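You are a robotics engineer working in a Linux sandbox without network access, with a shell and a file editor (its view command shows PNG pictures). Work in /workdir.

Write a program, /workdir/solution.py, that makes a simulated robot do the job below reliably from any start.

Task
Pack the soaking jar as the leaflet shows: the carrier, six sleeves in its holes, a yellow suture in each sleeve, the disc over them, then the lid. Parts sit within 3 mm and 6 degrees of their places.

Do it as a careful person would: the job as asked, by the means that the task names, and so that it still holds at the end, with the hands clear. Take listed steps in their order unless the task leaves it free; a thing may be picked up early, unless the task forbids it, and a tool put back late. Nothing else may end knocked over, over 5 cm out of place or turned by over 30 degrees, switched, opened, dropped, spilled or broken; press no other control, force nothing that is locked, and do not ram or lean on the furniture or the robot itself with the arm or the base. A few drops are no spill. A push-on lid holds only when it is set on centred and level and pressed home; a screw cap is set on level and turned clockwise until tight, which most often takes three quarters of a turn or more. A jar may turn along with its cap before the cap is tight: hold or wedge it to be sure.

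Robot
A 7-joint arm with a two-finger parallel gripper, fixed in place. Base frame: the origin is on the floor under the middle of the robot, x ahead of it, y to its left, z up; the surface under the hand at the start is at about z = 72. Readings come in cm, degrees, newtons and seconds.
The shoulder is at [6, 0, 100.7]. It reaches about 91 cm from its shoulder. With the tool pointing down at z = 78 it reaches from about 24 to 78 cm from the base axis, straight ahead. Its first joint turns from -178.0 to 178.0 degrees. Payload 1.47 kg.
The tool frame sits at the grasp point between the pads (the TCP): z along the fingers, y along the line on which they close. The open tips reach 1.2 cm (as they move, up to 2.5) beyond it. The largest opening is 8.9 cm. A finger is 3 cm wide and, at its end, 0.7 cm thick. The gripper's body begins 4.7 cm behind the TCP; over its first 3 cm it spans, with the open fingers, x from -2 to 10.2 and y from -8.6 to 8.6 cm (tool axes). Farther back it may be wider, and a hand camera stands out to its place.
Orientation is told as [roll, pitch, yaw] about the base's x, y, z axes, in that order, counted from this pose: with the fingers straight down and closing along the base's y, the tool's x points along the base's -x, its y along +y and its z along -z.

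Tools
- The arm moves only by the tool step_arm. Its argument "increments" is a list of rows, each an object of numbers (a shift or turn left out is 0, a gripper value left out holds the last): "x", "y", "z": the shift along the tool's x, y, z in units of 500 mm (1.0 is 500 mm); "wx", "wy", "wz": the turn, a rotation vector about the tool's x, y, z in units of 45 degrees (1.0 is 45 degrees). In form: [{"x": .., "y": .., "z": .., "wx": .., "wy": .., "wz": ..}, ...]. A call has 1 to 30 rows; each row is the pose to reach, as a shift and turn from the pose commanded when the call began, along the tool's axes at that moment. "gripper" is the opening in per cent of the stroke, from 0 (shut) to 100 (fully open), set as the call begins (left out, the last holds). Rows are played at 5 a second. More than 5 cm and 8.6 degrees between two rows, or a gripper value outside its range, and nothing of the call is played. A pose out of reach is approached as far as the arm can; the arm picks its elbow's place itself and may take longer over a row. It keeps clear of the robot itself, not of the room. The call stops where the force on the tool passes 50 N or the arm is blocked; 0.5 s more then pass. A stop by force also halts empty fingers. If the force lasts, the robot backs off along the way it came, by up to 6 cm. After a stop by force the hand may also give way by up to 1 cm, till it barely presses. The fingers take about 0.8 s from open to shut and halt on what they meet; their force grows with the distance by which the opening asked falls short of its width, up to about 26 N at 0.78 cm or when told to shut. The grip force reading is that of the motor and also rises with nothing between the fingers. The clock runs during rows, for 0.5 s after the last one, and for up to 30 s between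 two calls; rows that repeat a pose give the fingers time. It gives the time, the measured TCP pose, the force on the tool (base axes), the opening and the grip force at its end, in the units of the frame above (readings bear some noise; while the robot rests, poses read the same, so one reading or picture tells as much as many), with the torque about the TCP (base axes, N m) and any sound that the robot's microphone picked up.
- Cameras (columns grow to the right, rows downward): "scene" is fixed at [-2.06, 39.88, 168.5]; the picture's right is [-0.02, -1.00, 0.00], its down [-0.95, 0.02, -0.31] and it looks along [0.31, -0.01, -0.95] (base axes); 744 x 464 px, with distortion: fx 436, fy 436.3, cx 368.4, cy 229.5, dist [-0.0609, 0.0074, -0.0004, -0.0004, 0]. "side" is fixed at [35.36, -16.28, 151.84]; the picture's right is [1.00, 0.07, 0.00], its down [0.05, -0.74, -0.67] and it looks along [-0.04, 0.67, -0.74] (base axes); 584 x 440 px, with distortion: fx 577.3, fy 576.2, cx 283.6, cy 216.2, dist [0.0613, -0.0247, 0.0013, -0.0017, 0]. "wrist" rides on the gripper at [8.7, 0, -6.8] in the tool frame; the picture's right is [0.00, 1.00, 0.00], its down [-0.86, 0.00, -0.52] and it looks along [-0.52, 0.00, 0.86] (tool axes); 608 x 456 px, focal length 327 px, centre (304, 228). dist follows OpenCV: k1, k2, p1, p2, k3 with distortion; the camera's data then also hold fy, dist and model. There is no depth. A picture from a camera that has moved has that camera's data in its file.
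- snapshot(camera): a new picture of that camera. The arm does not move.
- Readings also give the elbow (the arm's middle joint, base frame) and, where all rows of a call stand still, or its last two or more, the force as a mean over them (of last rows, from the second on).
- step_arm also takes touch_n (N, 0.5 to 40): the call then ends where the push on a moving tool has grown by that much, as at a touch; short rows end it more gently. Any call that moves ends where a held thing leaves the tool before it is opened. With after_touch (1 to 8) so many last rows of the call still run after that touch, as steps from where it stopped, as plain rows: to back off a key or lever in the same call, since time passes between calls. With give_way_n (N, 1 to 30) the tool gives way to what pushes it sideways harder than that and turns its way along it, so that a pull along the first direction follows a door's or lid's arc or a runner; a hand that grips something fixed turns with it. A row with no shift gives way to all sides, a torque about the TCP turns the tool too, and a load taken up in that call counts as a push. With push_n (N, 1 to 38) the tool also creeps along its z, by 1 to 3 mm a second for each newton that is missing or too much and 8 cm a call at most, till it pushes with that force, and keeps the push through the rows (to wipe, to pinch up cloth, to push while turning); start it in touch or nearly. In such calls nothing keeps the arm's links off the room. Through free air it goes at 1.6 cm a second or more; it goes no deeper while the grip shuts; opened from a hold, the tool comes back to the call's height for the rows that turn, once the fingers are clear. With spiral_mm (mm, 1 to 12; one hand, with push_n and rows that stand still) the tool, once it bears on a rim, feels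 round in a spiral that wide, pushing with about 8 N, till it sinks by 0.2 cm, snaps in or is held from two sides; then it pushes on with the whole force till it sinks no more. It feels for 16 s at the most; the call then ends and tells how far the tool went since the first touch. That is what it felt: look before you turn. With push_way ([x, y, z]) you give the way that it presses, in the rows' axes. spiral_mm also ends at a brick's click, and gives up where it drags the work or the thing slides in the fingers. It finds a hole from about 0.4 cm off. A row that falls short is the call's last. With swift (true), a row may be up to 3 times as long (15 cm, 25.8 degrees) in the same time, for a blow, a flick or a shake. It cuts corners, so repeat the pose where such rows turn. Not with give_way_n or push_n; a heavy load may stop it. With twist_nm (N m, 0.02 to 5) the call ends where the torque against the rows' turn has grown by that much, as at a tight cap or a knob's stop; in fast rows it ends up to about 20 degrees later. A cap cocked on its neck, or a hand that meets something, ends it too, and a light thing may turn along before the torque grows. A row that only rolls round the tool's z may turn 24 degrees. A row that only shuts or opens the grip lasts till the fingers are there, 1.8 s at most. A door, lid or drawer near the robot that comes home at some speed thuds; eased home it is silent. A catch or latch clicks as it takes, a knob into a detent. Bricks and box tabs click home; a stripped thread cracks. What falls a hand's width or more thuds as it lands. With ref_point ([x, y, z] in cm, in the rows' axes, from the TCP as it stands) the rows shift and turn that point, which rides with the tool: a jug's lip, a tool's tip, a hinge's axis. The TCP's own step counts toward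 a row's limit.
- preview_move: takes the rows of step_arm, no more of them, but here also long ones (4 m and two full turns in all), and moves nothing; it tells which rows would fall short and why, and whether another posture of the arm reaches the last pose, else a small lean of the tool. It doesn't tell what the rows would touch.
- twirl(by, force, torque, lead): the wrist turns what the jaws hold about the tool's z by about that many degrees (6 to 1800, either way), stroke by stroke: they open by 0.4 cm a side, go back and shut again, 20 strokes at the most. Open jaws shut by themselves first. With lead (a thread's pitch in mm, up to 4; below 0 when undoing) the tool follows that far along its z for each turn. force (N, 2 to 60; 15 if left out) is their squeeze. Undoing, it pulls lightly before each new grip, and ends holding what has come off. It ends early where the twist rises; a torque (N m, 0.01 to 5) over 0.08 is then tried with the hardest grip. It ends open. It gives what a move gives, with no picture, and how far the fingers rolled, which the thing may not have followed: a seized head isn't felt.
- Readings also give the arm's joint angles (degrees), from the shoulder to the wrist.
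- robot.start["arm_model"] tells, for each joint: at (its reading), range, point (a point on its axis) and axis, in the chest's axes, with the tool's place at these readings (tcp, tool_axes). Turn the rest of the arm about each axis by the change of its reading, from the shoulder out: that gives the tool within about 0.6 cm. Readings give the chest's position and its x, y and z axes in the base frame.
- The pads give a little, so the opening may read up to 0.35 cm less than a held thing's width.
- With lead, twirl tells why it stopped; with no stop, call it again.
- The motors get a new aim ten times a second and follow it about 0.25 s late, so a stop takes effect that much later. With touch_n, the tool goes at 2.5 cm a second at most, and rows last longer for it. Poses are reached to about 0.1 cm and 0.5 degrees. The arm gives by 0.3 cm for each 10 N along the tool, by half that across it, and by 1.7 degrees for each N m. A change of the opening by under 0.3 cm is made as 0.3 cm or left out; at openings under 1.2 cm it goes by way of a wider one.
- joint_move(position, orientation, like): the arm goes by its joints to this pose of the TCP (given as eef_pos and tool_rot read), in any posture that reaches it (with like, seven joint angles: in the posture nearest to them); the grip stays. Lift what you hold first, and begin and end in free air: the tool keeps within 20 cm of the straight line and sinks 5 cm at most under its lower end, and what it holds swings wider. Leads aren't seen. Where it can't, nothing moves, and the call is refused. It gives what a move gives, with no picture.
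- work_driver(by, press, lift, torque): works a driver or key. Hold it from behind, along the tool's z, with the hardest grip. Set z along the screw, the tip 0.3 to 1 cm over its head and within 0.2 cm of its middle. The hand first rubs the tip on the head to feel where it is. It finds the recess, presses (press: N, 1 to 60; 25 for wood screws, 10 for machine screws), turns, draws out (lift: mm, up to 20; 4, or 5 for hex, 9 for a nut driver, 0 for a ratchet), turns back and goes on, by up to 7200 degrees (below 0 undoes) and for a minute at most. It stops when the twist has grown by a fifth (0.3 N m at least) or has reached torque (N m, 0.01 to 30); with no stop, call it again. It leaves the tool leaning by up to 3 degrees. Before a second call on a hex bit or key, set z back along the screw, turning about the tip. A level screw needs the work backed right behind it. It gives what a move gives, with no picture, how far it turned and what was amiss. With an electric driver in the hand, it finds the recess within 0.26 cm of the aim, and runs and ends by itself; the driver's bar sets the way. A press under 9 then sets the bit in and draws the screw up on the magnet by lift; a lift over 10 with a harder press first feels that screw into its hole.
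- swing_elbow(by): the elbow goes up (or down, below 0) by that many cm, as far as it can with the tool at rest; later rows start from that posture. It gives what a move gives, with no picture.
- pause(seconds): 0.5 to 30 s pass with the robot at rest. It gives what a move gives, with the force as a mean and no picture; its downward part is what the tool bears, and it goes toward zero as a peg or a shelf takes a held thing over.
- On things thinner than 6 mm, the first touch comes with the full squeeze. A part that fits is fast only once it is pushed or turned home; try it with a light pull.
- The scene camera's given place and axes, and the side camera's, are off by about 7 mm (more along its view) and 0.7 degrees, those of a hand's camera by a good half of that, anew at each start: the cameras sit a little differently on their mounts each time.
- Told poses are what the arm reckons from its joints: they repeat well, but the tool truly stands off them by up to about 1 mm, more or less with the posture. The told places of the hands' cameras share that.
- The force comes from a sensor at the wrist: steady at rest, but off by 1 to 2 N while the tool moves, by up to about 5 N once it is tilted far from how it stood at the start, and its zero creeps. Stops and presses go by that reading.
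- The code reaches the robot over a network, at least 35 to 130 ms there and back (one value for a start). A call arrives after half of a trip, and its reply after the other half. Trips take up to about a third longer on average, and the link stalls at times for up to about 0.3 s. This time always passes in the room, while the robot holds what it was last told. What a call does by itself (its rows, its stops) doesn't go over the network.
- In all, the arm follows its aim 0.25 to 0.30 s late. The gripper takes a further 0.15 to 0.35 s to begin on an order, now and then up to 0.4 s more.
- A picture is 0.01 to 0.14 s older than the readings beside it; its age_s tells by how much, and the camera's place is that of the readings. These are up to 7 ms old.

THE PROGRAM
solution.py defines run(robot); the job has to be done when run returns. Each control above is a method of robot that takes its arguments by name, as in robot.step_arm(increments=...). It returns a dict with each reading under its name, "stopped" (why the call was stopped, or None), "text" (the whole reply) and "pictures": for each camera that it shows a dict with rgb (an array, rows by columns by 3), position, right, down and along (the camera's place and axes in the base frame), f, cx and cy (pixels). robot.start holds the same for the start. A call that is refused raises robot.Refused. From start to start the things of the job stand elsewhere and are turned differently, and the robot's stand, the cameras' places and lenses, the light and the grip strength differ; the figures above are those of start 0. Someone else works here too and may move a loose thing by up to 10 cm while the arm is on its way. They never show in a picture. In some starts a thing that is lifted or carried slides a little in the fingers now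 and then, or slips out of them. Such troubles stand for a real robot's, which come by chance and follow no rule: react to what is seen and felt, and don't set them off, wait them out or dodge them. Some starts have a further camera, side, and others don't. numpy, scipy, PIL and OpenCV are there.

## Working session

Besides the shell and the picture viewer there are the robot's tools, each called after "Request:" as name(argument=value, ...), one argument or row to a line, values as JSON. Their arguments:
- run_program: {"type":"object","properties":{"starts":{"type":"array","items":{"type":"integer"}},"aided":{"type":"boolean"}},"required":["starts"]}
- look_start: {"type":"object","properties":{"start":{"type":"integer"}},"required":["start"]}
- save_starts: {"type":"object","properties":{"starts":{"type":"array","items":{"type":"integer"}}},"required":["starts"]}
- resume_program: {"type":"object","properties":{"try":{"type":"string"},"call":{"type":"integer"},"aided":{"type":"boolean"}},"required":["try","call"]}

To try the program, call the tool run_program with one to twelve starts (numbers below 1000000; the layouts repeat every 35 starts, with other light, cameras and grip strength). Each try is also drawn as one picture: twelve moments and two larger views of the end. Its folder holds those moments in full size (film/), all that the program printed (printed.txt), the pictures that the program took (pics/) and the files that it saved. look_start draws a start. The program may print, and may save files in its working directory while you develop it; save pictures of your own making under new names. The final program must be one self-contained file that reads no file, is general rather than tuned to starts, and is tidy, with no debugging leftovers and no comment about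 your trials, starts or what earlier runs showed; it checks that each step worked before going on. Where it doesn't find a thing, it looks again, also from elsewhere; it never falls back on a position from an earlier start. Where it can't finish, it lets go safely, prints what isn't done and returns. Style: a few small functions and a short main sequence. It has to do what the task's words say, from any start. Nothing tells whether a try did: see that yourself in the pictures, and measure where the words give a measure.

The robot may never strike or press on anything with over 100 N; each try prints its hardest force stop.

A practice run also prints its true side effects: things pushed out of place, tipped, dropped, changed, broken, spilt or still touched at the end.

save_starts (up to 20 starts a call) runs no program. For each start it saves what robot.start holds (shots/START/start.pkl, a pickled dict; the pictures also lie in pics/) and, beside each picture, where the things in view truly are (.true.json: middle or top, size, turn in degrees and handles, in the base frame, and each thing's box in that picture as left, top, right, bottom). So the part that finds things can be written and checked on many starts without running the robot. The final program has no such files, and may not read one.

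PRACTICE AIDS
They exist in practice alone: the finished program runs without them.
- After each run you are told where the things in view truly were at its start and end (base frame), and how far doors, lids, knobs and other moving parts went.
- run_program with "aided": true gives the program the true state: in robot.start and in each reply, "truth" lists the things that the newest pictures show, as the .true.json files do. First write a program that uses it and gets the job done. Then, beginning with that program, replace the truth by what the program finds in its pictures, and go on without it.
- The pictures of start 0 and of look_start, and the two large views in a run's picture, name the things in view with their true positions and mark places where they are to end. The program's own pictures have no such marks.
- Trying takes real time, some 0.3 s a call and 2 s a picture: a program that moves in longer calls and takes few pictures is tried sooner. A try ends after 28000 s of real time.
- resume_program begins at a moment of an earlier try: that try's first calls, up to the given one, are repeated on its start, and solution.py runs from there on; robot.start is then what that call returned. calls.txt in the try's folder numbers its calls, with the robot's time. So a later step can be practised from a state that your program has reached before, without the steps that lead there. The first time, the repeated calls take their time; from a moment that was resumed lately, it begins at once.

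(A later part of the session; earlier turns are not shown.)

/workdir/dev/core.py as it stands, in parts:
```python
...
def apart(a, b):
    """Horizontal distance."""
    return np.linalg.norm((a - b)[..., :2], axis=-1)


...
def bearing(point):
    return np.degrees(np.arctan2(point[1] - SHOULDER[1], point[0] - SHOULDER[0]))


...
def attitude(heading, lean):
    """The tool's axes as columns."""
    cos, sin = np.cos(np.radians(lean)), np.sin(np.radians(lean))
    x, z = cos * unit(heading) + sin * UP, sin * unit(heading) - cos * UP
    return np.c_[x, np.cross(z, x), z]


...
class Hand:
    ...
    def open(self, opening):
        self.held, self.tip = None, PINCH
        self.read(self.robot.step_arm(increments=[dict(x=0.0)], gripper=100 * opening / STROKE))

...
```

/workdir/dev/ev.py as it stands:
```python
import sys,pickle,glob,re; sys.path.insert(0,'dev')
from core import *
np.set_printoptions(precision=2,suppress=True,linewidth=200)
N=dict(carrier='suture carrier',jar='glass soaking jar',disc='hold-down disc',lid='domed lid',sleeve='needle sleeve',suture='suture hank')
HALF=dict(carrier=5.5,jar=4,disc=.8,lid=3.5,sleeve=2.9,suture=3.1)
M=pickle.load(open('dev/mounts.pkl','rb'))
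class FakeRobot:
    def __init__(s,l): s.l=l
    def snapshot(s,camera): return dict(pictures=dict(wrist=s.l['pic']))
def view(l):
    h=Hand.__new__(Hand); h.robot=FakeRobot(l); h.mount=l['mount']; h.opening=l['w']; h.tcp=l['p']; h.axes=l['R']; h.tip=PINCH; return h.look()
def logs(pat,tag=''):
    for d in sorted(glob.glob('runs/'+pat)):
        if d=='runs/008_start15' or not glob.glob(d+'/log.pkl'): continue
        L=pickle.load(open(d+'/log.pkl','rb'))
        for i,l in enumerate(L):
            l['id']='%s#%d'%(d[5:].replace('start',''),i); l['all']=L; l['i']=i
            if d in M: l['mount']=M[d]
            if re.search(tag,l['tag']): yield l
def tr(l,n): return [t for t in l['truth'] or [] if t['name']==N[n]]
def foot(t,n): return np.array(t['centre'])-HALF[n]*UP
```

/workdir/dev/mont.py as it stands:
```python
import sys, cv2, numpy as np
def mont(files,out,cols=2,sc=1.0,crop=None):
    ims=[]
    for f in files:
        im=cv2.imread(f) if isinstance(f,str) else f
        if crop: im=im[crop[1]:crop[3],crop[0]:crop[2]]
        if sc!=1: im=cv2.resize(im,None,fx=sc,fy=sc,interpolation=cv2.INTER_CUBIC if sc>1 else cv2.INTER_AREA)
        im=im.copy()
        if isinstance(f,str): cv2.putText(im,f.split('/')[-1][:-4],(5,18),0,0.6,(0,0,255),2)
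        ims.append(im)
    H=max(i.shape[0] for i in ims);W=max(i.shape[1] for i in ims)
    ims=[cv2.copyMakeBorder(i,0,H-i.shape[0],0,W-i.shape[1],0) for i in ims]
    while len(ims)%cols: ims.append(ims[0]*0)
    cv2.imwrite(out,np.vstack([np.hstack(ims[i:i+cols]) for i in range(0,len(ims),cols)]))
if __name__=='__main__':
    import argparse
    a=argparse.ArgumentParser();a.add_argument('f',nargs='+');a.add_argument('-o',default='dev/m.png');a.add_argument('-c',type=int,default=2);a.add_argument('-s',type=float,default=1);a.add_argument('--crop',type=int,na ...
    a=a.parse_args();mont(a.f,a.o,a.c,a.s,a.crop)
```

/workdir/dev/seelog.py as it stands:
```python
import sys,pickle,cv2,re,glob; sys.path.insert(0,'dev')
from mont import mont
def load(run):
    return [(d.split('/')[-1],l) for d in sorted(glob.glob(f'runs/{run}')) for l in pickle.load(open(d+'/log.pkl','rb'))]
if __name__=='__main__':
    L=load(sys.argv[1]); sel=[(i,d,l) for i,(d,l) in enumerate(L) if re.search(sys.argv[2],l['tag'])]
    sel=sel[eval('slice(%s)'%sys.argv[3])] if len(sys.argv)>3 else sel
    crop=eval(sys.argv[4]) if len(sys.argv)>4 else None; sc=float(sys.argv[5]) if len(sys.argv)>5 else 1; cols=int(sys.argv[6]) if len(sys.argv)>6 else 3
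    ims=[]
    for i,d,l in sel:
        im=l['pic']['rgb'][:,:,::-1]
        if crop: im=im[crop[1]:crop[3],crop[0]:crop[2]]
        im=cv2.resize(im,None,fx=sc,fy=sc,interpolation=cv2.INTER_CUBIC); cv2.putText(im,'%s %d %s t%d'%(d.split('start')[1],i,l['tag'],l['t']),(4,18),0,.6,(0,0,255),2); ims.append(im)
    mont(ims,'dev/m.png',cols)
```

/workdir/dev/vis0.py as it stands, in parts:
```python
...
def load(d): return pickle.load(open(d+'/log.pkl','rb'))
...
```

Request:
run_program(
  starts=[1,2,4,5],
  aided=true,
)

```text
start 1: the program ran to its end; ended at 516 s after 297 calls; force stops 0; side effects: none; picture: runs/010_start1/film.png
truly, at the start (base frame, cm): suture carrier middle [53.9, 48.4, 77.5], turned -40.0 degrees; needle sleeve middle [16.6, 68.7, 75.5], turned -55.0 degrees; needle sleeve middle [18.4, 66.2, 75.5], turned -55.0 degrees; needle sleeve middle [20.1, 63.8, 75.5], turned -55.0 degrees; needle sleeve middle [21.8, 61.3, 75.5], turned -55.0 degrees; needle sleeve middle [23.5, 58.9, 75.5], turned -55.0 degrees; needle sleeve middle [25.3, 56.4, 75.5], turned -55.0 degrees; suture hank middle [42.6, 35.4, 75.7], turned -20.0 degrees; suture hank middle [45.4, 34.4, 75.7], turned -20.0 degrees; suture hank middle [48.2, 33.4, 75.7], turned -20.0 degrees; suture hank middle [51.0, 32.3, 75.7], turned -20.0 degrees; suture hank middle [53.8, 31.3, 75.7], turned -20.0 degrees; suture hank middle [56.6, 30.2, 75.7], turned -20.0 degrees; hold-down disc middle [32.7, 73.2, 72.8], turned 114.0 degrees; glass soaking jar middle [45.1, 59.4, 76.0], turned -154.0 degrees; domed lid middle [69.0, 37.2, 75.5], turned 161.0 degrees
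truly, at the end (base frame, cm): suture carrier middle [45.1, 59.7, 78.1], turned -27.0 degrees; needle sleeve middle [42.5, 61.0, 76.0], turned -14.0 degrees; needle sleeve middle [42.6, 58.1, 76.0], turned -91.0 degrees; needle sleeve middle [45.2, 56.8, 76.0], turned -50.0 degrees; needle sleeve middle [44.9, 62.6, 76.0], turned -45.0 degrees; needle sleeve middle [47.5, 61.2, 76.0], turned -20.0 degrees; needle sleeve middle [47.7, 58.3, 76.0], turned -125.0 degrees; suture hank middle [42.7, 38.7, 72.2], turned 91.0 degrees; hold-down disc middle [32.7, 73.2, 72.8], turned 114.0 degrees; glass soaking jar middle [45.1, 59.4, 76.0], turned -154.0 degrees; domed lid middle [69.0, 37.2, 75.5], turned 161.0 degrees; suture packet middle [71.3, 16.1, 72.8], turned 46.0 degrees; white mailer left inner wall middle [80.7, 10.6, 72.1], turned to 0.0 degrees (shut 90.0, open 0.0); hank block middle [49.0, 33.1, 73.4], turned -18.0 degrees; swab packet middle [80.5, 25.3, 72.8], turned 43.0 degrees; white mailer left wall top middle [83.1, 8.1, 72.1], turned to 0.0 degrees (shut 90.0, open 0.0)
truly, parts that move: white mailer left inner wall turns from 90 (shut) to 0 (open) degrees: 0 at the start, 0 to 0 on the way, 0 at the end; white mailer left wall top turns from 90 (shut) to 0 (open) degrees: 0 at the start, 0 to 0 on the way, 0 at the end
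 232.9 #28 c129 EVENT blocked sleeve [-0.06 -0.02  0.88]
 237.4 #28 c133 EVENT blocked sleeve [-0.01  0.17  1.71]
 392.4 #42 c228 EVENT stop stopped in row 5: the held thing left the tool; the commanded pose is  [48.0, 33.73, 88.25] [0.1, 0.0, 0.4]
 392.4 #42 c228 EVENT slip suture [47.83 33.66 80.69]
The suture slipped out of the fingers.
 409.0 #44 c238 EVENT stop stopped in row 6: the held thing left the tool; the commanded pose is  [42.19, 35.74, 90.39] [0.3, 0.0, 0.4]
 409.0 #44 c238 EVENT slip suture [42.07 35.62 82.83]
The suture slipped out of the fingers.
 513.7 #59 c296 EVENT not there suture <0.36 [66.6 14.4 72.6] -0.7>
Stopped: cannot find or grip the suture. Not done: suture, disc, lid.
real 791 s, 60 pictures

start 2: the program ran to its end; ended at 372 s after 210 calls; force stops 0; side effects: none; picture: runs/010_start2/film.png
truly, at the start (base frame, cm): suture carrier middle [29.5, 41.1, 77.5], turned -173.0 degrees; needle sleeve middle [9.6, 59.1, 75.5], turned -42.0 degrees; needle sleeve middle [11.8, 57.1, 75.5], turned -42.0 degrees; needle sleeve middle [14.0, 55.1, 75.5], turned -42.0 degrees; needle sleeve middle [16.2, 53.0, 75.5], turned -42.0 degrees; needle sleeve middle [18.4, 51.0, 75.5], turned -42.0 degrees; needle sleeve middle [20.6, 49.0, 75.5], turned -42.0 degrees; suture hank middle [38.3, 32.3, 75.7], turned -51.0 degrees; suture hank middle [40.1, 29.9, 75.7], turned -51.0 degrees; suture hank middle [42.0, 27.6, 75.7], turned -51.0 degrees; suture hank middle [43.9, 25.2, 75.7], turned -51.0 degrees; suture hank middle [45.8, 22.9, 75.7], turned -51.0 degrees; suture hank middle [47.7, 20.6, 75.7], turned -51.0 degrees; hold-down disc middle [18.0, 66.5, 72.8], turned -108.0 degrees; glass soaking jar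 middle [45.2, 52.7, 76.0], turned 56.0 degrees; domed lid middle [58.8, 29.2, 75.5], turned -72.0 degrees
truly, at the end (base frame, cm): suture carrier middle [45.5, 52.7, 78.1], turned -174.0 degrees; needle sleeve middle [46.7, 55.3, 76.0], turned -61.0 degrees; needle sleeve middle [48.3, 53.0, 76.0], turned -105.0 degrees; needle sleeve middle [18.1, 58.7, 72.5], turned -147.0 degrees; needle sleeve middle [15.4, 62.9, 72.4], turned 36.0 degrees; needle sleeve middle [47.2, 50.3, 76.0], turned -144.0 degrees; needle sleeve middle [42.6, 52.3, 76.0], turned 59.0 degrees; suture hank middle [38.3, 32.3, 75.7], turned -51.0 degrees; suture hank middle [40.1, 29.9, 75.7], turned -51.0 degrees; suture hank middle [42.0, 27.6, 75.7], turned -51.0 degrees; suture hank middle [43.9, 25.2, 75.7], turned -51.0 degrees; suture hank middle [45.8, 22.9, 75.7], turned -51.0 degrees; suture hank middle [47.7, 20.6, 75.7], turned -51.0 degrees; hold-down disc middle [18.0, 66.5, 72.8], turned -108.0 degrees; glass soaking jar middle [45.2, 52.7, 76.0], turned 56.0 degrees; domed lid middle [58.8, 29.2, 75.5], turned -72.0 degrees
 113.9 #16 c59 EVENT blocked sleeve [0.01 0.06 0.51]
 292.0 #31 c156 EVENT blocked sleeve [0.07 0.05 3.07]
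 294.4 #31 c158 EVENT blocked sleeve [0.01 0.07 3.05]
 296.7 #31 c160 EVENT blocked sleeve [-0.01  0.03  3.02]
 299.1 #31 c162 EVENT blocked sleeve [-0.03  0.02  3.03]
 301.5 #31 c164 EVENT blocked sleeve [-0.    0.04  3.02]
 310.5 #32 c170 EVENT blocked sleeve [-0.03 -0.04  5.86]
 312.9 #32 c172 EVENT blocked sleeve [-0.02 -0.03  5.85]
 315.2 #32 c174 EVENT blocked sleeve [-0.01 -0.05  5.83]
 317.5 #32 c176 EVENT blocked sleeve [ 0.01 -0.07  5.85]
 319.9 #32 c178 EVENT blocked sleeve [-0.03 -0.03  5.84]
 331.6 #33 c185 EVENT blocked sleeve [ 0.14 -0.13  0.77]
 335.6 #33 c188 EVENT blocked sleeve [-0.02  0.29  0.62]
 341.8 #33 c193 EVENT blocked sleeve [ 0.1  -0.16  0.76]
 348.2 #33 c198 EVENT blocked sleeve [-0.25 -0.08  0.63]
 353.5 #33 c202 EVENT blocked sleeve [0.24 0.19 0.65]
Stopped: the sleeve does not go in. Not done: sleeve, suture, disc, lid.
real 613 s, 34 pictures

start 4: the program ran to its end; ended at 547 s after 306 calls; force stops 0; side effects: none; picture: runs/010_start4/film.png
truly, at the start (base frame, cm): suture carrier middle [22.2, 53.2, 77.5], turned 25.0 degrees; needle sleeve middle [0.9, 74.6, 75.5], turned -57.0 degrees; needle sleeve middle [2.6, 72.1, 75.5], turned -57.0 degrees; needle sleeve middle [4.2, 69.6, 75.5], turned -57.0 degrees; needle sleeve middle [5.8, 67.0, 75.5], turned -57.0 degrees; needle sleeve middle [7.4, 64.5, 75.5], turned -57.0 degrees; needle sleeve middle [9.1, 62.0, 75.5], turned -57.0 degrees; suture hank middle [30.9, 42.0, 75.7], turned -47.0 degrees; suture hank middle [32.9, 39.8, 75.7], turned -47.0 degrees; suture hank middle [34.9, 37.6, 75.7], turned -47.0 degrees; suture hank middle [37.0, 35.4, 75.7], turned -47.0 degrees; suture hank middle [39.0, 33.2, 75.7], turned -47.0 degrees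; suture hank middle [41.0, 31.0, 75.7], turned -47.0 degrees; hold-down disc middle [15.6, 75.9, 72.8], turned 71.0 degrees; glass soaking jar middle [35.6, 60.7, 76.0], turned -67.0 degrees; domed lid middle [48.4, 48.2, 75.5], turned -147.0 degrees
truly, at the end (base frame, cm): suture carrier middle [35.5, 60.6, 78.1], turned 19.0 degrees; needle sleeve middle [32.7, 59.7, 76.0], turned 4.0 degrees; needle sleeve middle [37.7, 58.7, 76.0], turned -147.0 degrees; needle sleeve middle [38.2, 61.5, 76.0], turned -89.0 degrees; needle sleeve middle [34.9, 57.8, 76.0], turned -96.0 degrees; needle sleeve middle [33.2, 62.6, 76.0], turned -2.0 degrees; needle sleeve middle [36.0, 63.5, 76.0], turned -39.0 degrees; suture hank middle [36.5, 63.7, 78.0], turned -31.0 degrees; suture hank middle [38.2, 61.5, 76.5], turned -19.0 degrees; suture hank middle [37.6, 58.8, 76.4], turned -119.0 degrees; suture hank middle [35.9, 63.4, 76.5], turned -110.0 degrees; suture hank middle [33.2, 62.6, 76.4], turned -36.0 degrees; suture hank middle [32.7, 59.6, 76.4], turned 73.0 degrees; hold-down disc middle [15.6, 75.9, 72.8], turned 71.0 degrees; glass soaking jar middle [35.6, 60.7, 76.0], turned -67.0 degrees; domed lid middle [48.4, 48.2, 75.5], turned -147.0 degrees
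 283.7 #31 c152 EVENT blocked sleeve [-0.04 -0.05  0.54]
 288.9 #31 c156 EVENT blocked sleeve [0.08 0.24 0.81]
 294.1 #31 c160 EVENT blocked sleeve [-0.08 -0.11  0.63]
 300.4 #31 c165 EVENT blocked sleeve [-0.24  0.1   0.76]
 304.4 #31 c168 EVENT blocked sleeve [ 0.29 -0.05  0.86]
Stopped: cannot find or grip the suture. Not done: suture, disc, lid.
real 845 s, 59 pictures

start 5: the program ran to its end; ended at 598 s after 498 calls; force stops 0; side effects: none; picture: runs/010_start5/film.png
truly, at the start (base frame, cm): suture carrier middle [22.5, 46.1, 77.5], turned -93.0 degrees; needle sleeve middle [1.9, 61.9, 75.5], turned -29.0 degrees; needle sleeve middle [4.5, 60.4, 75.5], turned -29.0 degrees; needle sleeve middle [7.1, 58.9, 75.5], turned -29.0 degrees; needle sleeve middle [9.7, 57.5, 75.5], turned -29.0 degrees; needle sleeve middle [12.3, 56.0, 75.5], turned -29.0 degrees; needle sleeve middle [14.9, 54.5, 75.5], turned -29.0 degrees; suture hank middle [28.3, 36.8, 75.7], turned -41.0 degrees; suture hank middle [30.6, 34.9, 75.7], turned -41.0 degrees; suture hank middle [32.9, 32.9, 75.7], turned -41.0 degrees; suture hank middle [35.1, 30.9, 75.7], turned -41.0 degrees; suture hank middle [37.4, 29.0, 75.7], turned -41.0 degrees; suture hank middle [39.7, 27.0, 75.7], turned -41.0 degrees; hold-down disc middle [18.4, 74.8, 72.8], turned -10.0 degrees; glass soaking jar middle [32.5, 57.8, 76.0], turned -39.0 degrees; domed lid middle [44.8, 43.4, 75.5], turned -119.0 degrees
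truly, at the end (base frame, cm): suture carrier middle [32.6, 57.6, 78.1], turned -97.0 degrees; needle sleeve middle [29.9, 56.5, 76.0], turned 85.0 degrees; needle sleeve middle [30.2, 59.4, 76.0], turned 15.0 degrees; needle sleeve middle [34.9, 55.9, 76.0], turned -115.0 degrees; needle sleeve middle [35.2, 58.8, 76.0], turned -57.0 degrees; needle sleeve middle [32.2, 54.7, 76.0], turned 170.0 degrees; needle sleeve middle [32.9, 60.5, 76.0], turned 9.0 degrees; suture hank middle [28.2, 36.9, 75.7], turned -41.0 degrees; suture hank middle [30.6, 34.9, 75.7], turned -32.0 degrees; suture hank middle [32.8, 32.9, 75.7], turned -41.0 degrees; suture hank middle [35.0, 30.9, 75.7], turned -41.0 degrees; suture hank middle [37.3, 29.0, 75.7], turned -41.0 degrees; suture hank middle [39.6, 27.1, 75.7], turned -41.0 degrees; hold-down disc middle [18.4, 74.8, 72.8], turned -10.0 degrees; glass soaking jar middle [32.5, 57.8, 76.0], turned -39.0 degrees; domed lid middle [44.8, 43.4, 75.5], turned -119.0 degrees
 126.1 #18 c69 EVENT stop stopped in row 2: the arm was blocked (arm near the robot's body); the [12.45, 56.1, 85.04] [0.2, -0.8, 0.2]
 126.1 #18 c69 EVENT missed sleeve stopped in row 2: the arm was blocked (arm near the robot's body); the commanded pose is now the measured one [-0.06 -0.03  4.86]
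 356.0 #35 c223 EVENT blocked suture [-0.2  -7.01  6.21]
 362.9 #35 c231 EVENT blocked suture [-0.01 -6.81  6.45]
 369.2 #35 c238 EVENT blocked suture [ 0.35 -6.78  6.73]
 383.1 #35 c255 EVENT blocked suture [ 0.46 -6.63  6.77]
 392.2 #35 c266 EVENT blocked suture [ 1.03 -6.4   7.04]
 441.7 #36 c326 EVENT blocked suture [-0.36 -7.35  6.12]
 459.4 #36 c348 EVENT blocked suture [-0.11 -7.1   6.11]
 463.9 #36 c353 EVENT blocked suture [-0.1  -7.1   6.64]
 484.8 #36 c379 EVENT blocked suture [-0.04 -6.99  6.47]
 490.2 #36 c385 EVENT blocked suture [ 0.06 -6.89  6.74]
 532.3 #37 c436 EVENT blocked suture [ 0.19 -6.73  6.83]
 545.5 #37 c452 EVENT blocked suture [ 0.41 -6.56  6.8 ]
 553.2 #37 c461 EVENT blocked suture [ 0.66 -6.46  7.09]
 565.0 #37 c475 EVENT blocked suture [ 0.8  -6.3   7.03]
 571.4 #37 c482 EVENT blocked suture [ 1.   -6.22  7.24]
Stopped: the suture does not go in. Not done: suture, disc, lid.
 584.4 #37 c489 EVENT blocked suture [0.07 0.02 1.89]
 588.2 #37 c492 EVENT blocked suture [0.15 0.26 1.9 ]
real 994 s, 38 pictures
```

```bash
cd /workdir && grep -v "plan\|survey" runs/010_start2/out.txt | cut -c1-150 | sed -n '1,200p' | grep -v "holes\|above" | head -90
```

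```text
  33.2 #8 c18 mount [-0.07  0.34  0.25  0.33 -0.49 -0.31] 0.14
  60.9 #12 c28 take carrier <0.96 [29.56 41.09 72.  ] 7.5> [-0.01 -0.11  0.  ]
  68.5 #12 c33 gripped carrier 0.80
  72.2 #13 c36 held carrier <0.48 [39.07 44.58 81.59] 2.5> [ 0.05  0.13 -0.03] 0.80
  72.2 #13 c36 jar <0.71 [45.19 52.82 72.  ] -0.8> [ 0.05 -0.11  0.  ] [0.75 0.68 0.7  0.87]
  81.7 #13 c40 down carrier True [ 0.06 -0.02  0.05] 0.80
  85.9 #14 c44 done carrier <0.96 [45.11 52.83 72.6 ] 2.1> [-0.08  0.02  0.  ] [ 0.96  0.74  0.73 -0.11 -0.18] <0.54 [45.26 52.75 72.  ] 0.3>
  90.4 #15 c47 take sleeve <0.95 [ 9.7  59.09 72.6 ] 0.0> [ 0.12 -0.07  0.  ]
  98.6 #15 c51 gripped sleeve 0.87
 103.9 #16 c54 held sleeve <0.52 [41.57 47.94 84.79] -2.6> [0.09 0.06 0.  ] 0.87
 103.9 #16 c54 jar <0.95 [45.22 52.84 72.6 ] 3.2> [0.11 0.01 0.  ] [ 0.95  0.51  0.87 -0.01 -0.24]
 113.9 #16 c59 down sleeve True [0.01 0.06 0.51] 0.87
 113.9 #16 c59 EVENT blocked sleeve [0.01 0.06 0.51]
 118.2 #16 c62 down sleeve False [ 0.09  0.15 -0.  ] 0.87
 122.5 #17 c66 jar <0.96 [45.2  52.82 72.6 ] 3.6> [-0.02 -0.02  0.  ] [0.96 0.76 0.82 0.   0.03]
 122.5 #17 c66 done sleeve 5
 126.8 #18 c69 take sleeve <0.97 [16.31 52.99 72.6 ] -0.4> [ 0.06 -0.15  0.  ]
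 141.0 #18 c75 gripped sleeve 0.87
 147.0 #19 c78 held sleeve <0.68 [47.13 47.13 84.8 ] 0.6> [0.07 0.25 0.  ] 0.87
 147.0 #19 c78 jar <0.98 [45.08 52.83 72.6 ] 3.8> [-0.12  0.01  0.  ] [ 0.98  0.74  0.86  0.05 -0.11]
 157.2 #19 c83 down sleeve False [-0.02 -0.08 -0.  ] 0.87
 161.6 #20 c87 jar <0.97 [45.04 52.78 72.6 ] 5.6> [-0.04 -0.05  0.  ] [0.97 0.72 0.7  0.03 0.11]
 161.6 #20 c87 done sleeve 5
 166.4 #21 c90 take sleeve <0.98 [11.89 57.04 72.6 ] 0.8> [ 0.09 -0.13  0.  ]
 174.7 #21 c94 gripped sleeve 0.87
 180.1 #22 c97 held sleeve <0.70 [39.46 50.34 84.82] -0.5> [0.09 0.16 0.  ] 0.87
 180.1 #22 c97 jar <0.97 [45.11 52.84 72.6 ] 4.9> [0.06 0.07 0.  ] [0.97 0.67 0.64 0.11 0.07]
 190.3 #22 c102 down sleeve False [ 0.01 -0.02 -0.05] 0.87
 194.7 #23 c106 jar <0.98 [45.09 52.83 72.6 ] 5.0> [-0.02 -0.01  0.  ] [0.98 0.75 0.59 0.23 0.24]
 194.7 #23 c106 done sleeve 4
 199.4 #24 c109 take sleeve <0.93 [20.77 48.86 72.6 ] -1.4> [ 0.06 -0.26  0.  ]
 209.1 #24 c113 gripped sleeve 0.84
 214.1 #25 c116 held sleeve <0.74 [46.86 46.86 84.7 ] 1.1> [-0.06  0.08  0.  ] 0.80
 214.1 #25 c116 jar <0.98 [45.   52.83 72.6 ] 4.2> [-0.08  0.    0.  ] [0.98 0.71 0.57 0.35 0.2 ]
 223.2 #25 c119 down sleeve False [ 0.05  0.1  -0.02] 0.80
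 228.0 #26 c123 jar <0.98 [45.07 52.84 72.6 ] 5.0> [0.07 0.   0.  ] [0.98 0.72 0.46 0.31 0.42]
 228.0 #26 c123 done sleeve 4
 232.6 #27 c126 take sleeve <0.97 [18.59 50.87 72.6 ] -0.3> [ 0.11 -0.27  0.  ]
 240.7 #27 c130 gripped sleeve 0.84
 245.8 #28 c133 held sleeve <0.74 [46.92 47.   84.78] 0.7> [-0.03  0.15  0.  ] 0.84
 245.8 #28 c133 jar <0.97 [44.99 52.86 72.6 ] 4.7> [-0.08  0.03  0.  ] [0.97 0.74 0.46 0.42 0.38]
 259.7 #28 c138 down sleeve False [ 0.01 -0.01  0.  ] 0.84
 264.1 #29 c142 jar <0.98 [45.09 52.86 72.6 ] 6.0> [ 0.1  -0.01  0.  ] [0.98 0.74 0.37 0.44 0.56]
 264.1 #29 c142 done sleeve 3
 270.6 #30 c145 take sleeve <0.98 [14.27 54.98 72.6 ] -0.8> [ 0.25 -0.19  0.  ]
 281.0 #30 c151 gripped sleeve 0.87
 286.4 #31 c154 held sleeve <0.73 [47.41 47.19 84.91] -0.3> [-0.12  0.09  0.  ] 0.84
 286.4 #31 c154 jar <0.97 [45.05 52.86 72.6 ] 5.4> [-0.04 -0.    0.  ] [0.97 0.78 0.29 0.52 0.52]
 292.0 #31 c156 down sleeve True [0.07 0.05 3.07] 0.84
 292.0 #31 c156 EVENT blocked sleeve [0.07 0.05 3.07]
 294.4 #31 c158 down sleeve True [0.01 0.07 3.05] 0.84
 294.4 #31 c158 EVENT blocked sleeve [0.01 0.07 3.05]
 296.7 #31 c160 down sleeve True [-0.01  0.03  3.02] 0.84
 296.7 #31 c160 EVENT blocked sleeve [-0.01  0.03  3.02]
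 299.1 #31 c162 down sleeve True [-0.03  0.02  3.03] 0.84
 299.1 #31 c162 EVENT blocked sleeve [-0.03  0.02  3.03]
 301.5 #31 c164 down sleeve True [-0.    0.04  3.02] 0.84
 301.5 #31 c164 EVENT blocked sleeve [-0.    0.04  3.02]
 306.0 #32 c168 held sleeve <0.14 [46.72 47.74 84.75] -1.1> [0.78 0.19 0.  ] 0.80
 306.0 #32 c168 jar <0.98 [45.26 52.79 72.6 ] 5.8> [ 0.21 -0.07  0.  ] [0.98 0.64 0.38 0.46 0.38]
 310.5 #32 c170 down sleeve True [-0.03 -0.04  5.86] 0.84
 310.5 #32 c170 EVENT blocked sleeve [-0.03 -0.04  5.86]
 312.9 #32 c172 down sleeve True [-0.02 -0.03  5.85] 0.84
 312.9 #32 c172 EVENT blocked sleeve [-0.02 -0.03  5.85]
 315.2 #32 c174 down sleeve True [-0.01 -0.05  5.83] 0.80
 315.2 #32 c174 EVENT blocked sleeve [-0.01 -0.05  5.83]
 317.5 #32 c176 down sleeve True [ 0.01 -0.07  5.85] 0.80
 317.5 #32 c176 EVENT blocked sleeve [ 0.01 -0.07  5.85]
 319.9 #32 c178 down sleeve True [-0.03 -0.03  5.84] 0.80
 319.9 #32 c178 EVENT blocked sleeve [-0.03 -0.03  5.84]
 324.0 #33 c182 held sleeve <0.06 [47.76 47.35 84.8 ] 1.1> [0.26 0.33 0.  ] 0.80
 324.0 #33 c182 jar <0.95 [45.52 52.69 72.6 ] 5.5> [ 0.27 -0.1   0.  ] [0.95 0.71 0.4  0.43 0.31]
 331.6 #33 c185 down sleeve True [ 0.14 -0.13  0.77] 0.80
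 331.6 #33 c185 EVENT blocked sleeve [ 0.14 -0.13  0.77]
 335.6 #33 c188 down sleeve True [-0.02  0.29  0.62] 0.80
 335.6 #33 c188 EVENT blocked sleeve [-0.02  0.29  0.62]
 341.8 #33 c193 down sleeve True [ 0.1  -0.16  0.76] 0.80
 341.8 #33 c193 EVENT blocked sleeve [ 0.1  -0.16  0.76]
 348.2 #33 c198 down sleeve True [-0.25 -0.08  0.63] 0.80
 348.2 #33 c198 EVENT blocked sleeve [-0.25 -0.08  0.63]
 353.5 #33 c202 down sleeve True [0.24 0.19 0.65] 0.80
 353.5 #33 c202 EVENT blocked sleeve [0.24 0.19 0.65]
 367.6 #33 c208 down sleeve False [-0.04  0.01 -0.27] 0.80
```

```bash
cd /workdir && grep -h "plan" runs/010_start*/out.txt | awk '{print $5,$6,$7,$8}' | awk 'NR%2==0' | tr '\n' ';' | tr -s ' '; echo; grep "#3[345]" runs/010_start5/out.txt | cut -c1-170 | head -30
```

```text
[ 0.5 45.46 21.;[ 0.29 28.48 21.;[ 0.48 45.65 21.;[ 0.46 71.21 21.;[ 0.45 81.23 21.;[ 0.31 77.56 42.;[ 0.31 79.48 42.;[ 0.44 63.21 21.;[ 0.5 31.02 21.;[ 0.47 26. 21.;[ 0.46 28.73 21.;[ 0.46 44.67 21.;[ 0.45 116.53 21.;[ 0.33 39.05 36.;[ 0.5 60.22 21.;[ 0.5 86.54 21.;[ 0.36 49.09 21.;[ 0.48 84.2 21.;[ 0.46 8.34 21.;[ 0.47 76.28 21.;[ 0.46 81.72 21.;[ 0.5 73.19 21.;[ 0.44 -2.53 21.;[ 0.35 31.62 21.;[ 0.43 -10.96 21.;[ 0.38 42.87 21.;[ 0.37 94.03 18.;[ 0.32 90.27 42.;[ 0.4 54.05 21.;[ 0.39 46.05 21.;[ 0.47 85.25 21.;[ 0.46 52.55 21.;[ 0.44 41.6 21.;[ 0.39 59.43 18.;[ 0.5 70.19 21.;[ 0.46 25.64 21.;[ 0.46 23.52 21.;[ 0.46 21.3 21.;[ 0.35 61.44 21.;[ 0.44 88.93 21.;[ 0.42 93.79 21.;[ 0.46 83.53 21.;[ 0.43 49.86 21.;
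 298.4 #33 c165 jar <0.99 [32.57 57.67 72.6 ] 23.4> [0.03 0.1  0.  ] [0.99 0.78 0.6  0.65 0.2 ]
 298.4 #33 c165 holes [0.74 0.83 0.65 0.72 0.76 0.83] [0. 0. 0. 0. 0. 0.]
 298.4 #33 c165 done sleeve 0
 300.0 #33 c166 plan [ 0.43 49.86 21.  ]
 303.9 #34 c168 take suture <0.97 [30.61 34.94 72.6 ] -1.4> [-0.   -0.01  0.  ]
 303.9 #34 c168 plan [ 0.44 49.85 21.  ]
 312.0 #34 c172 gripped suture 0.49
 316.4 #35 c175 held suture <0.30 [29.87 51.65 84.79] -2.7> [-0.51 -0.03  0.  ] 0.43
 316.4 #35 c175 jar <0.99 [32.57 57.61 72.6 ] 23.3> [-0.   -0.06  0.  ] [0.99 0.6  0.52 0.7  0.12]
 316.4 #35 c175 holes [0.88 0.97 0.56 0.15 0.85 0.9 ] [0. 0. 0. 0. 0. 0.]
 319.8 #35 c179 above suture None [-2.91 -8.37  8.32] [32.91 60.49 76.5 ]
 356.0 #35 c223 down suture False [-0.2  -7.01  6.21] 0.43
 356.0 #35 c223 EVENT blocked suture [-0.2  -7.01  6.21]
 359.5 #35 c227 above suture None [-0.15 -7.03  6.72] [32.91 60.49 76.5 ]
 362.9 #35 c231 down suture False [-0.01 -6.81  6.45] 0.43
 362.9 #35 c231 EVENT blocked suture [-0.01 -6.81  6.45]
 366.7 #35 c235 above suture None [ 0.15 -6.9   7.02] [32.91 60.49 76.5 ]
 369.2 #35 c238 down suture False [ 0.35 -6.78  6.73] 0.43
 369.2 #35 c238 EVENT blocked suture [ 0.35 -6.78  6.73]
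 372.8 #35 c242 above suture None [ 0.27 -6.71  7.14] [32.91 60.49 76.5 ]
 383.1 #35 c255 down suture False [ 0.46 -6.63  6.77] 0.43
 383.1 #35 c255 EVENT blocked suture [ 0.46 -6.63  6.77]
 386.7 #35 c259 above suture None [ 0.62 -6.56  7.25] [32.91 60.49 76.5 ]
 392.2 #35 c266 down suture False [ 1.03 -6.4   7.04] 0.43
 392.2 #35 c266 EVENT blocked suture [ 1.03 -6.4   7.04]
```

```bash
cd /workdir && sed -n '60,75p;170,184p' runs/010_start5/calls.txt | cut -c1-260; ls runs/010_start5 runs/010_start5/film; grep "plan" runs/010_start5/out.txt | awk 'NR%2==0' 
```

```text
60 114.1 s step_arm
61 115.7 s step_arm
62 117.3 s step_arm
63 118.8 s step_arm
64 118.9 s snapshot
65 120.0 s step_arm
66 122.5 s step_arm
67 122.5 s snapshot
68 124.3 s step_arm
69 126.1 s step_arm
70 127.6 s step_arm
71 129.2 s step_arm
72 129.2 s snapshot
73 131.8 s step_arm
74 134.9 s step_arm
75 136.7 s step_arm
170 308.8 s step_arm
171 310.6 s step_arm
172 312.0 s step_arm
173 314.4 s step_arm
174 316.4 s step_arm
175 316.4 s snapshot
176 317.5 s step_arm
177 318.3 s step_arm
178 319.0 s step_arm
179 319.8 s step_arm
180 320.6 s step_arm
181 321.4 s step_arm
182 322.4 s step_arm
183 323.4 s step_arm
184 324.2 s step_arm
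runs/010_start5:
calls.txt
film
film.png
log.pkl
out.txt
pics
printed.txt
solution.py

runs/010_start5/film:
00_0s.png
01_23s.png
02_65s.png
03_89s.png
04_114s.png
05_145s.png
06_195s.png
07_243s.png
08_306s.png
09_377s.png
10_488s.png
11_598s.png
  61.2 #12 c28 plan [ 0.5  70.24 21.  ]
  90.9 #15 c48 plan [ 0.46 20.71 21.  ]
 122.5 #18 c67 plan [ 0.46 23.51 21.  ]
 129.2 #19 c72 plan [ 0.33 61.27 21.  ]
 161.4 #22 c91 plan [ 0.33 66.42 21.  ]
 195.2 #25 c111 plan [ 0.44 88.94 21.  ]
 228.7 #28 c128 plan [ 0.42 93.86 21.  ]
 264.1 #31 c148 plan [ 0.46 83.61 21.  ]
 303.9 #34 c168 plan [ 0.44 49.85 21.  ]
```

View /workdir/runs/010_start5/film.png

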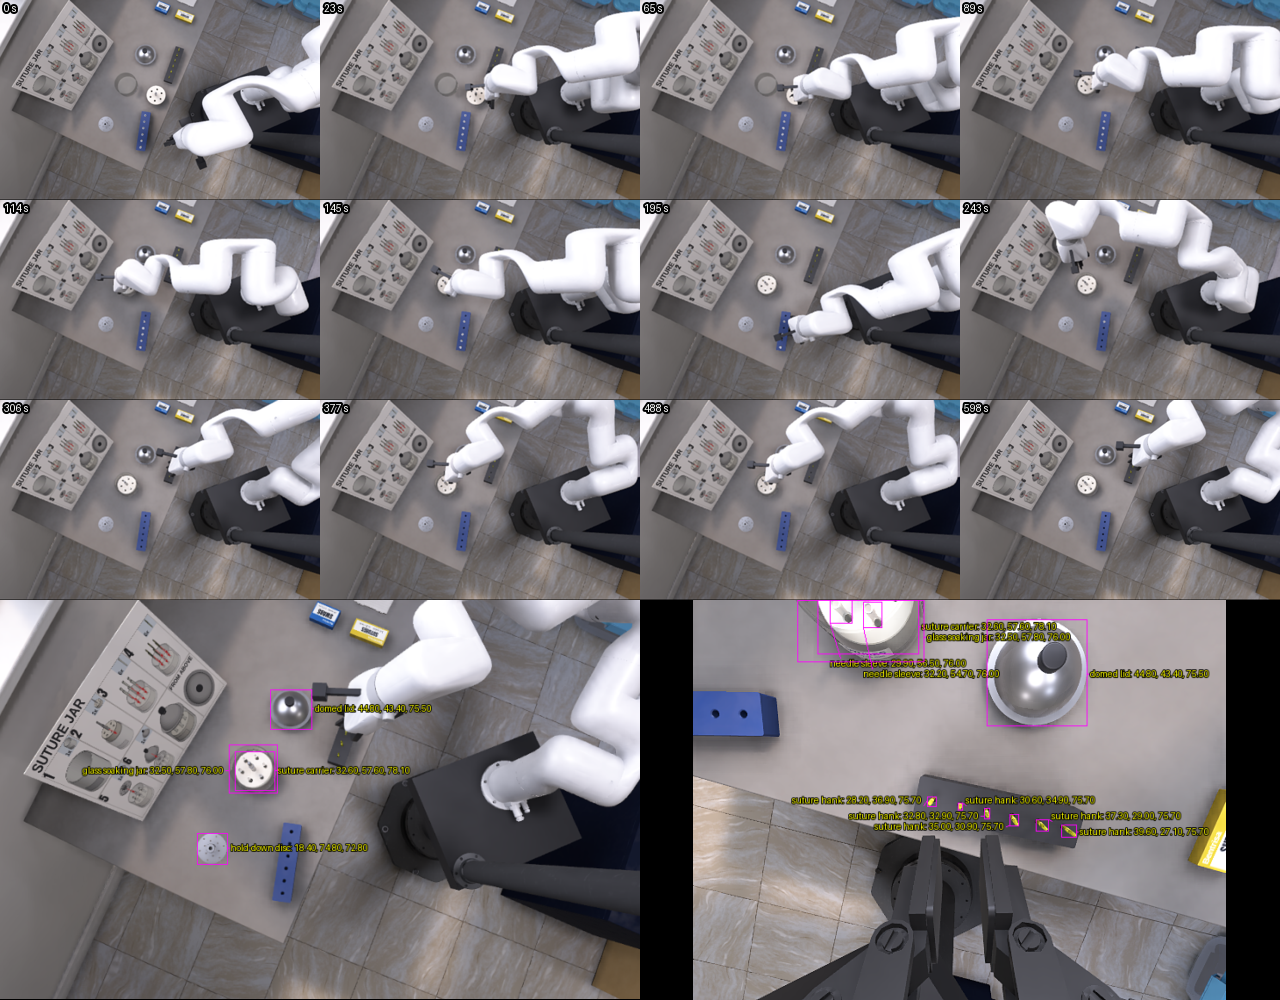

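```bash
cd /workdir && python3 dev/seelog.py '010_start2' 'held sleeve|done sleeve' 0,12 '(214,80,394,330)' 1.8 6; grep holes runs/010_start2/out.txt | cut -c1-80
```

```text
  85.9 #14 c44 holes [-0.19 -0.44 -0.17 -0.24 -0.28 -0.21] [0. 0. 0. 0. 0. 0.]
 103.9 #16 c54 holes [-0.34 -0.38 -0.15  0.21  0.08 -0.4 ] [0. 0. 0. 0. 0. 0.]
 122.5 #17 c66 holes [-0.35  0.88 -0.16 -0.42 -0.3  -0.19] [0. 0. 0. 0. 0. 0.]
 147.0 #19 c78 holes [-0.1   0.84 -0.22 -0.4  -0.03  0.06] [0. 0. 0. 0. 0. 0.]
 161.6 #20 c87 holes [-0.43  0.69  0.19 -0.22 -0.47 -0.46] [0.   0.   4.33 0.   
 180.1 #22 c97 holes [-0.51  0.87  0.24 -0.22 -0.09 -0.38] [0.   0.   1.82 0.   
 194.7 #23 c106 holes [ 0.86  0.85 -0.3  -0.45 -0.32 -0.35] [0.   0.   1.82 0.  
 214.1 #25 c116 holes [ 0.91  0.9   0.5  -0.58 -0.02  0.14] [0.   0.   2.98 0.  
 228.0 #26 c123 holes [ 0.78  0.75  0.19  0.09 -0.51 -0.17] [0.  0.  2.3 0.6 0. 
 245.8 #28 c133 holes [ 0.85  0.93  0.45  0.1  -0.03 -0.02] [0.   0.   3.16 5.68
 264.1 #29 c142 holes [ 0.84  0.95  0.27  0.02 -0.51  0.46] [0.   0.   3.67 0.  
 286.4 #31 c154 holes [ 0.96  0.85  0.36  0.13 -0.01  0.66] [0.   0.   2.86 5.21
 306.0 #32 c168 holes [ 0.97  0.83 -0.52  0.1   0.2   0.59] [0.   0.   0.   9.09
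 324.0 #33 c182 holes [ 0.89  0.88 -0.43  0.02  0.02  0.61] [0.   0.   0.   9.64
```

View /workdir/dev/m.png

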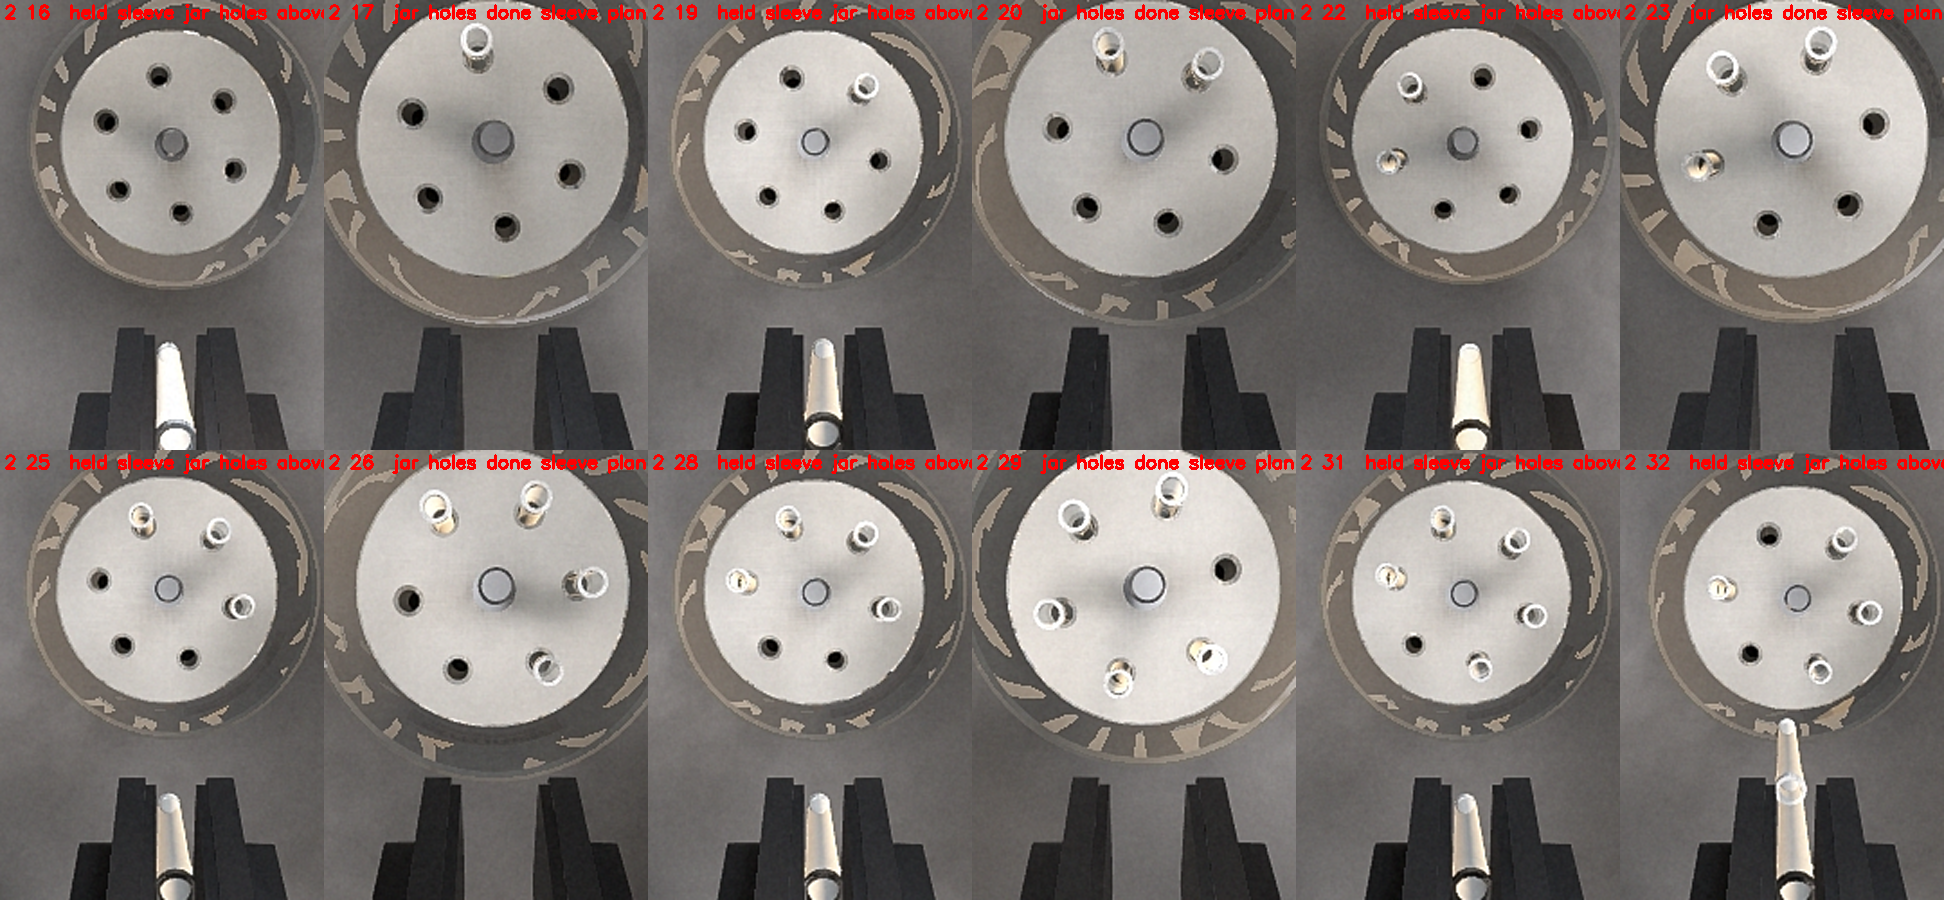

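```bash
cd /workdir && cat > dev/t3.py <<'E'
import sys; sys.path.insert(0,'dev')
from ev import *
import warnings; warnings.simplefilter('ignore')
pat=sys.argv[1]
last=None
for l in logs(pat,'take|held|jar'):
    if l['id'].split('#')[0]!=last: last=l['id'].split('#')[0]; print('==',last,l['mount'])
    A=attitude(l['h'],0); out=[]
    for a in l['notes']:
        if a[0]=='take':
            t=min((foot(t,a[1]) for t in tr(l,a[1])),key=lambda f:apart(f,a[2][1]),default=None)
            if t is not None: out.append('take %s %.2f %s'%(a[1],a[2][0],((a[2][1]-t)@A)[:2]))
        if a[0]=='jar':
            n='jar' if a[1][1][2]<72.1 else 'carrier'
            t=tr(l,n)
            if t: out.append('%s %.2f %s yaw %.1f'%(n,a[1][0],((a[1][1]-foot(t[0],n))@A)[:2],(a[1][2]-t[0]['turn']+30)%60-30 if 'turn' in t[0] else 0))
        if a[0]=='held':
            out.append('held %s %.2f %s'%(a[1],a[2][0],a[3]))
    print(l['id'],'turn %4.0f'%(l['h']-bearing(l['p'])),' | '.join(out))
E
python3 dev/t3.py '010_start2'; python3 dev/t3.py '010_start4' | head -50; python3 -c "
import pickle;L=pickle.load(open('/workdir/runs/010_start4/log.pkl','rb'));print(L[20]['truth'][0])"
```

```text
== 010_2 [-0.07  0.34  0.25  0.33 -0.49 -0.31]
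010_2#11 turn   -0 
010_2#12 turn    0 take carrier 0.96 [0.02 0.06]
010_2#13 turn   -0 held carrier 0.48 [ 0.05  0.13 -0.03] | jar 0.71 [ 0.09 -0.08] yaw 0.0
010_2#15 turn    0 take sleeve 0.95 [-0.01  0.1 ]
010_2#16 turn    1 held sleeve 0.52 [0.09 0.06 0.  ] | carrier 0.95 [0.11 0.08] yaw 0.0
010_2#17 turn    1 carrier 0.96 [0.07 0.07] yaw 0.0
010_2#18 turn  -34 take sleeve 0.97 [0.07 0.09]
010_2#19 turn   57 held sleeve 0.68 [0.07 0.25 0.  ] | carrier 0.98 [ 0.03 -0.01] yaw 0.0
010_2#20 turn   56 carrier 0.97 [-0.03  0.03] yaw 0.0
010_2#21 turn    0 take sleeve 0.98 [-0.05  0.1 ]
010_2#22 turn  -34 held sleeve 0.70 [0.09 0.16 0.  ] | carrier 0.97 [ 0.11 -0.  ] yaw 0.0
010_2#23 turn  -35 carrier 0.98 [0.09 0.  ] yaw 0.0
010_2#24 turn  -71 take sleeve 0.93 [0.06 0.05]
010_2#25 turn   57 held sleeve 0.74 [-0.06  0.08  0.  ] | carrier 0.98 [0.03 0.01] yaw 0.0
010_2#26 turn  101 carrier 0.98 [-0.04  0.07] yaw 0.0
010_2#27 turn   -0 take sleeve 0.97 [-0.01  0.1 ]
010_2#28 turn   57 held sleeve 0.74 [-0.03  0.15  0.  ] | carrier 0.97 [0.06 0.01] yaw 0.0
010_2#29 turn  -97 carrier 0.98 [ 0.1  -0.03] yaw 0.0
010_2#30 turn    0 take sleeve 0.98 [-0.01  0.08]
010_2#31 turn   62 held sleeve 0.73 [-0.12  0.09  0.  ] | carrier 0.97 [-0.06  0.03] yaw 0.0
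010_2#32 turn   57 held sleeve 0.14 [0.78 0.19 0.  ] | carrier 0.98 [-0.03  0.05] yaw 0.0
010_2#33 turn   62 held sleeve 0.06 [0.26 0.33 0.  ] | carrier 0.95 [0.08 0.05] yaw 0.0
== 010_4 [ 0.44  0.34  0.21 -0.26 -0.25 -0.05]
010_4#11 turn    0 
010_4#12 turn   -0 take carrier 0.97 [-0.11  0.03]
010_4#13 turn    0 held carrier 0.41 [0.1  0.09 0.25] | jar 0.55 [-0.14  0.04] yaw 0.0
010_4#15 turn  -95 take sleeve 0.99 [0.01 0.09]
010_4#16 turn    0 held sleeve 0.70 [-0.08  0.    0.  ] | carrier 0.97 [-0.09  0.08] yaw 0.0
010_4#17 turn    0 carrier 0.96 [-0.08  0.12] yaw 0.0
010_4#18 turn  -64 take sleeve 0.99 [-0.01  0.1 ]
010_4#19 turn  -45 held sleeve 0.77 [0.03 0.06 0.  ] | carrier 0.98 [-0.01  0.06] yaw 0.0
010_4#20 turn  -45 carrier 0.97 [-0.02  0.13] yaw 0.0
010_4#21 turn -105 take sleeve 0.99 [-0.   0.1]
010_4#22 turn   61 held sleeve 0.75 [-0.12 -0.01  0.  ] | carrier 0.99 [-0.11 -0.05] yaw 0.0
010_4#23 turn   62 carrier 0.98 [-0.21  0.01] yaw 0.0
010_4#24 turn  -25 take sleeve 0.99 [-0.17 -0.04]
010_4#25 turn  -92 held sleeve 0.54 [0.16 0.14 0.  ] | carrier 0.99 [0.17 0.08] yaw 0.0
010_4#26 turn  -92 carrier 0.98 [0.09 0.13] yaw 0.0
010_4#27 turn   -0 take sleeve 0.98 [-0.14  0.04]
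010_4#28 turn   93 held sleeve 0.98 [-0.02 -0.07  0.  ] | carrier 0.99 [-0.14 -0.17] yaw 0.0
010_4#29 turn  101 carrier 0.99 [-0.07 -0.05] yaw 0.0
010_4#30 turn    0 take sleeve 0.99 [-0.13  0.06]
010_4#31 turn    4 held sleeve 0.37 [-0.15 -0.11  0.  ] | carrier 0.97 [-0.13  0.05] yaw 0.0
010_4#32 turn    5 held sleeve 0.49 [ 0.03 -0.05  0.  ] | carrier 0.96 [-0.07  0.07] yaw 0.0
010_4#33 turn    4 carrier 0.98 [-0.11  0.02] yaw 0.0
010_4#34 turn    6 take suture 0.96 [-0.16 -0.  ]
010_4#35 turn    1 held suture 0.14 [-0.18 -0.02  0.  ] | carrier 0.97 [-0.13  0.  ] yaw 0.0
010_4#36 turn    1 carrier 0.97 [-0.13  0.02] yaw 0.0
010_4#37 turn  -11 take suture 0.96 [-0.11  0.01]
010_4#38 turn   -7 held suture 0.12 [-0.86 -0.01  0.  ] | carrier 0.97 [-0.16 -0.02] yaw 0.0
010_4#39 turn   -7 carrier 0.97 [-0.15  0.05] yaw 0.0
010_4#40 turn   45 take suture 0.81 [-0.09  0.  ]
010_4#41 turn   40 held suture 0.17 [-0.19 -0.    0.  ] | carrier 0.98 [-0.15 -0.11] yaw 0.0
010_4#42 turn   41 carrier 0.98 [-0.11 -0.06] yaw 0.0
010_4#43 turn    0 take suture 0.95 [-0.14  0.02]
010_4#44 turn  -72 held suture 0.14 [-0.6   0.01  0.  ] | carrier 0.98 [-0.03  0.07] yaw 0.0
010_4#45 turn  -72 carrier 0.94 [-0.05  0.18] yaw 0.0
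010_4#46 turn   -0 take suture 0.86 [-0.12  0.02]
010_4#47 turn   95 held suture 0.18 [ 0.02 -0.    0.  ] | carrier 0.99 [-0.04 -0.15] yaw 0.0
010_4#48 turn  102 carrier 0.98 [-0.02 -0.08] yaw 0.0
010_4#49 turn    0 take suture 0.85 [-0.11  0.07]
010_4#50 turn  -91 held suture 0.17 [-0.78  0.01  0.  ] | carrier 0.98 [0.01 0.04] yaw 0.0
010_4#51 turn   -2 carrier 0.94 [-0.18  0.03] yaw 0.0
{'name': 'suture carrier', 'centre': [35.5, 60.7, 78.1], 'size': [9.4, 9.4, 11.0], 'yaw': 17.0, 'tilt': 0, 'foot_top_z': [72.6, 83.6]}
```

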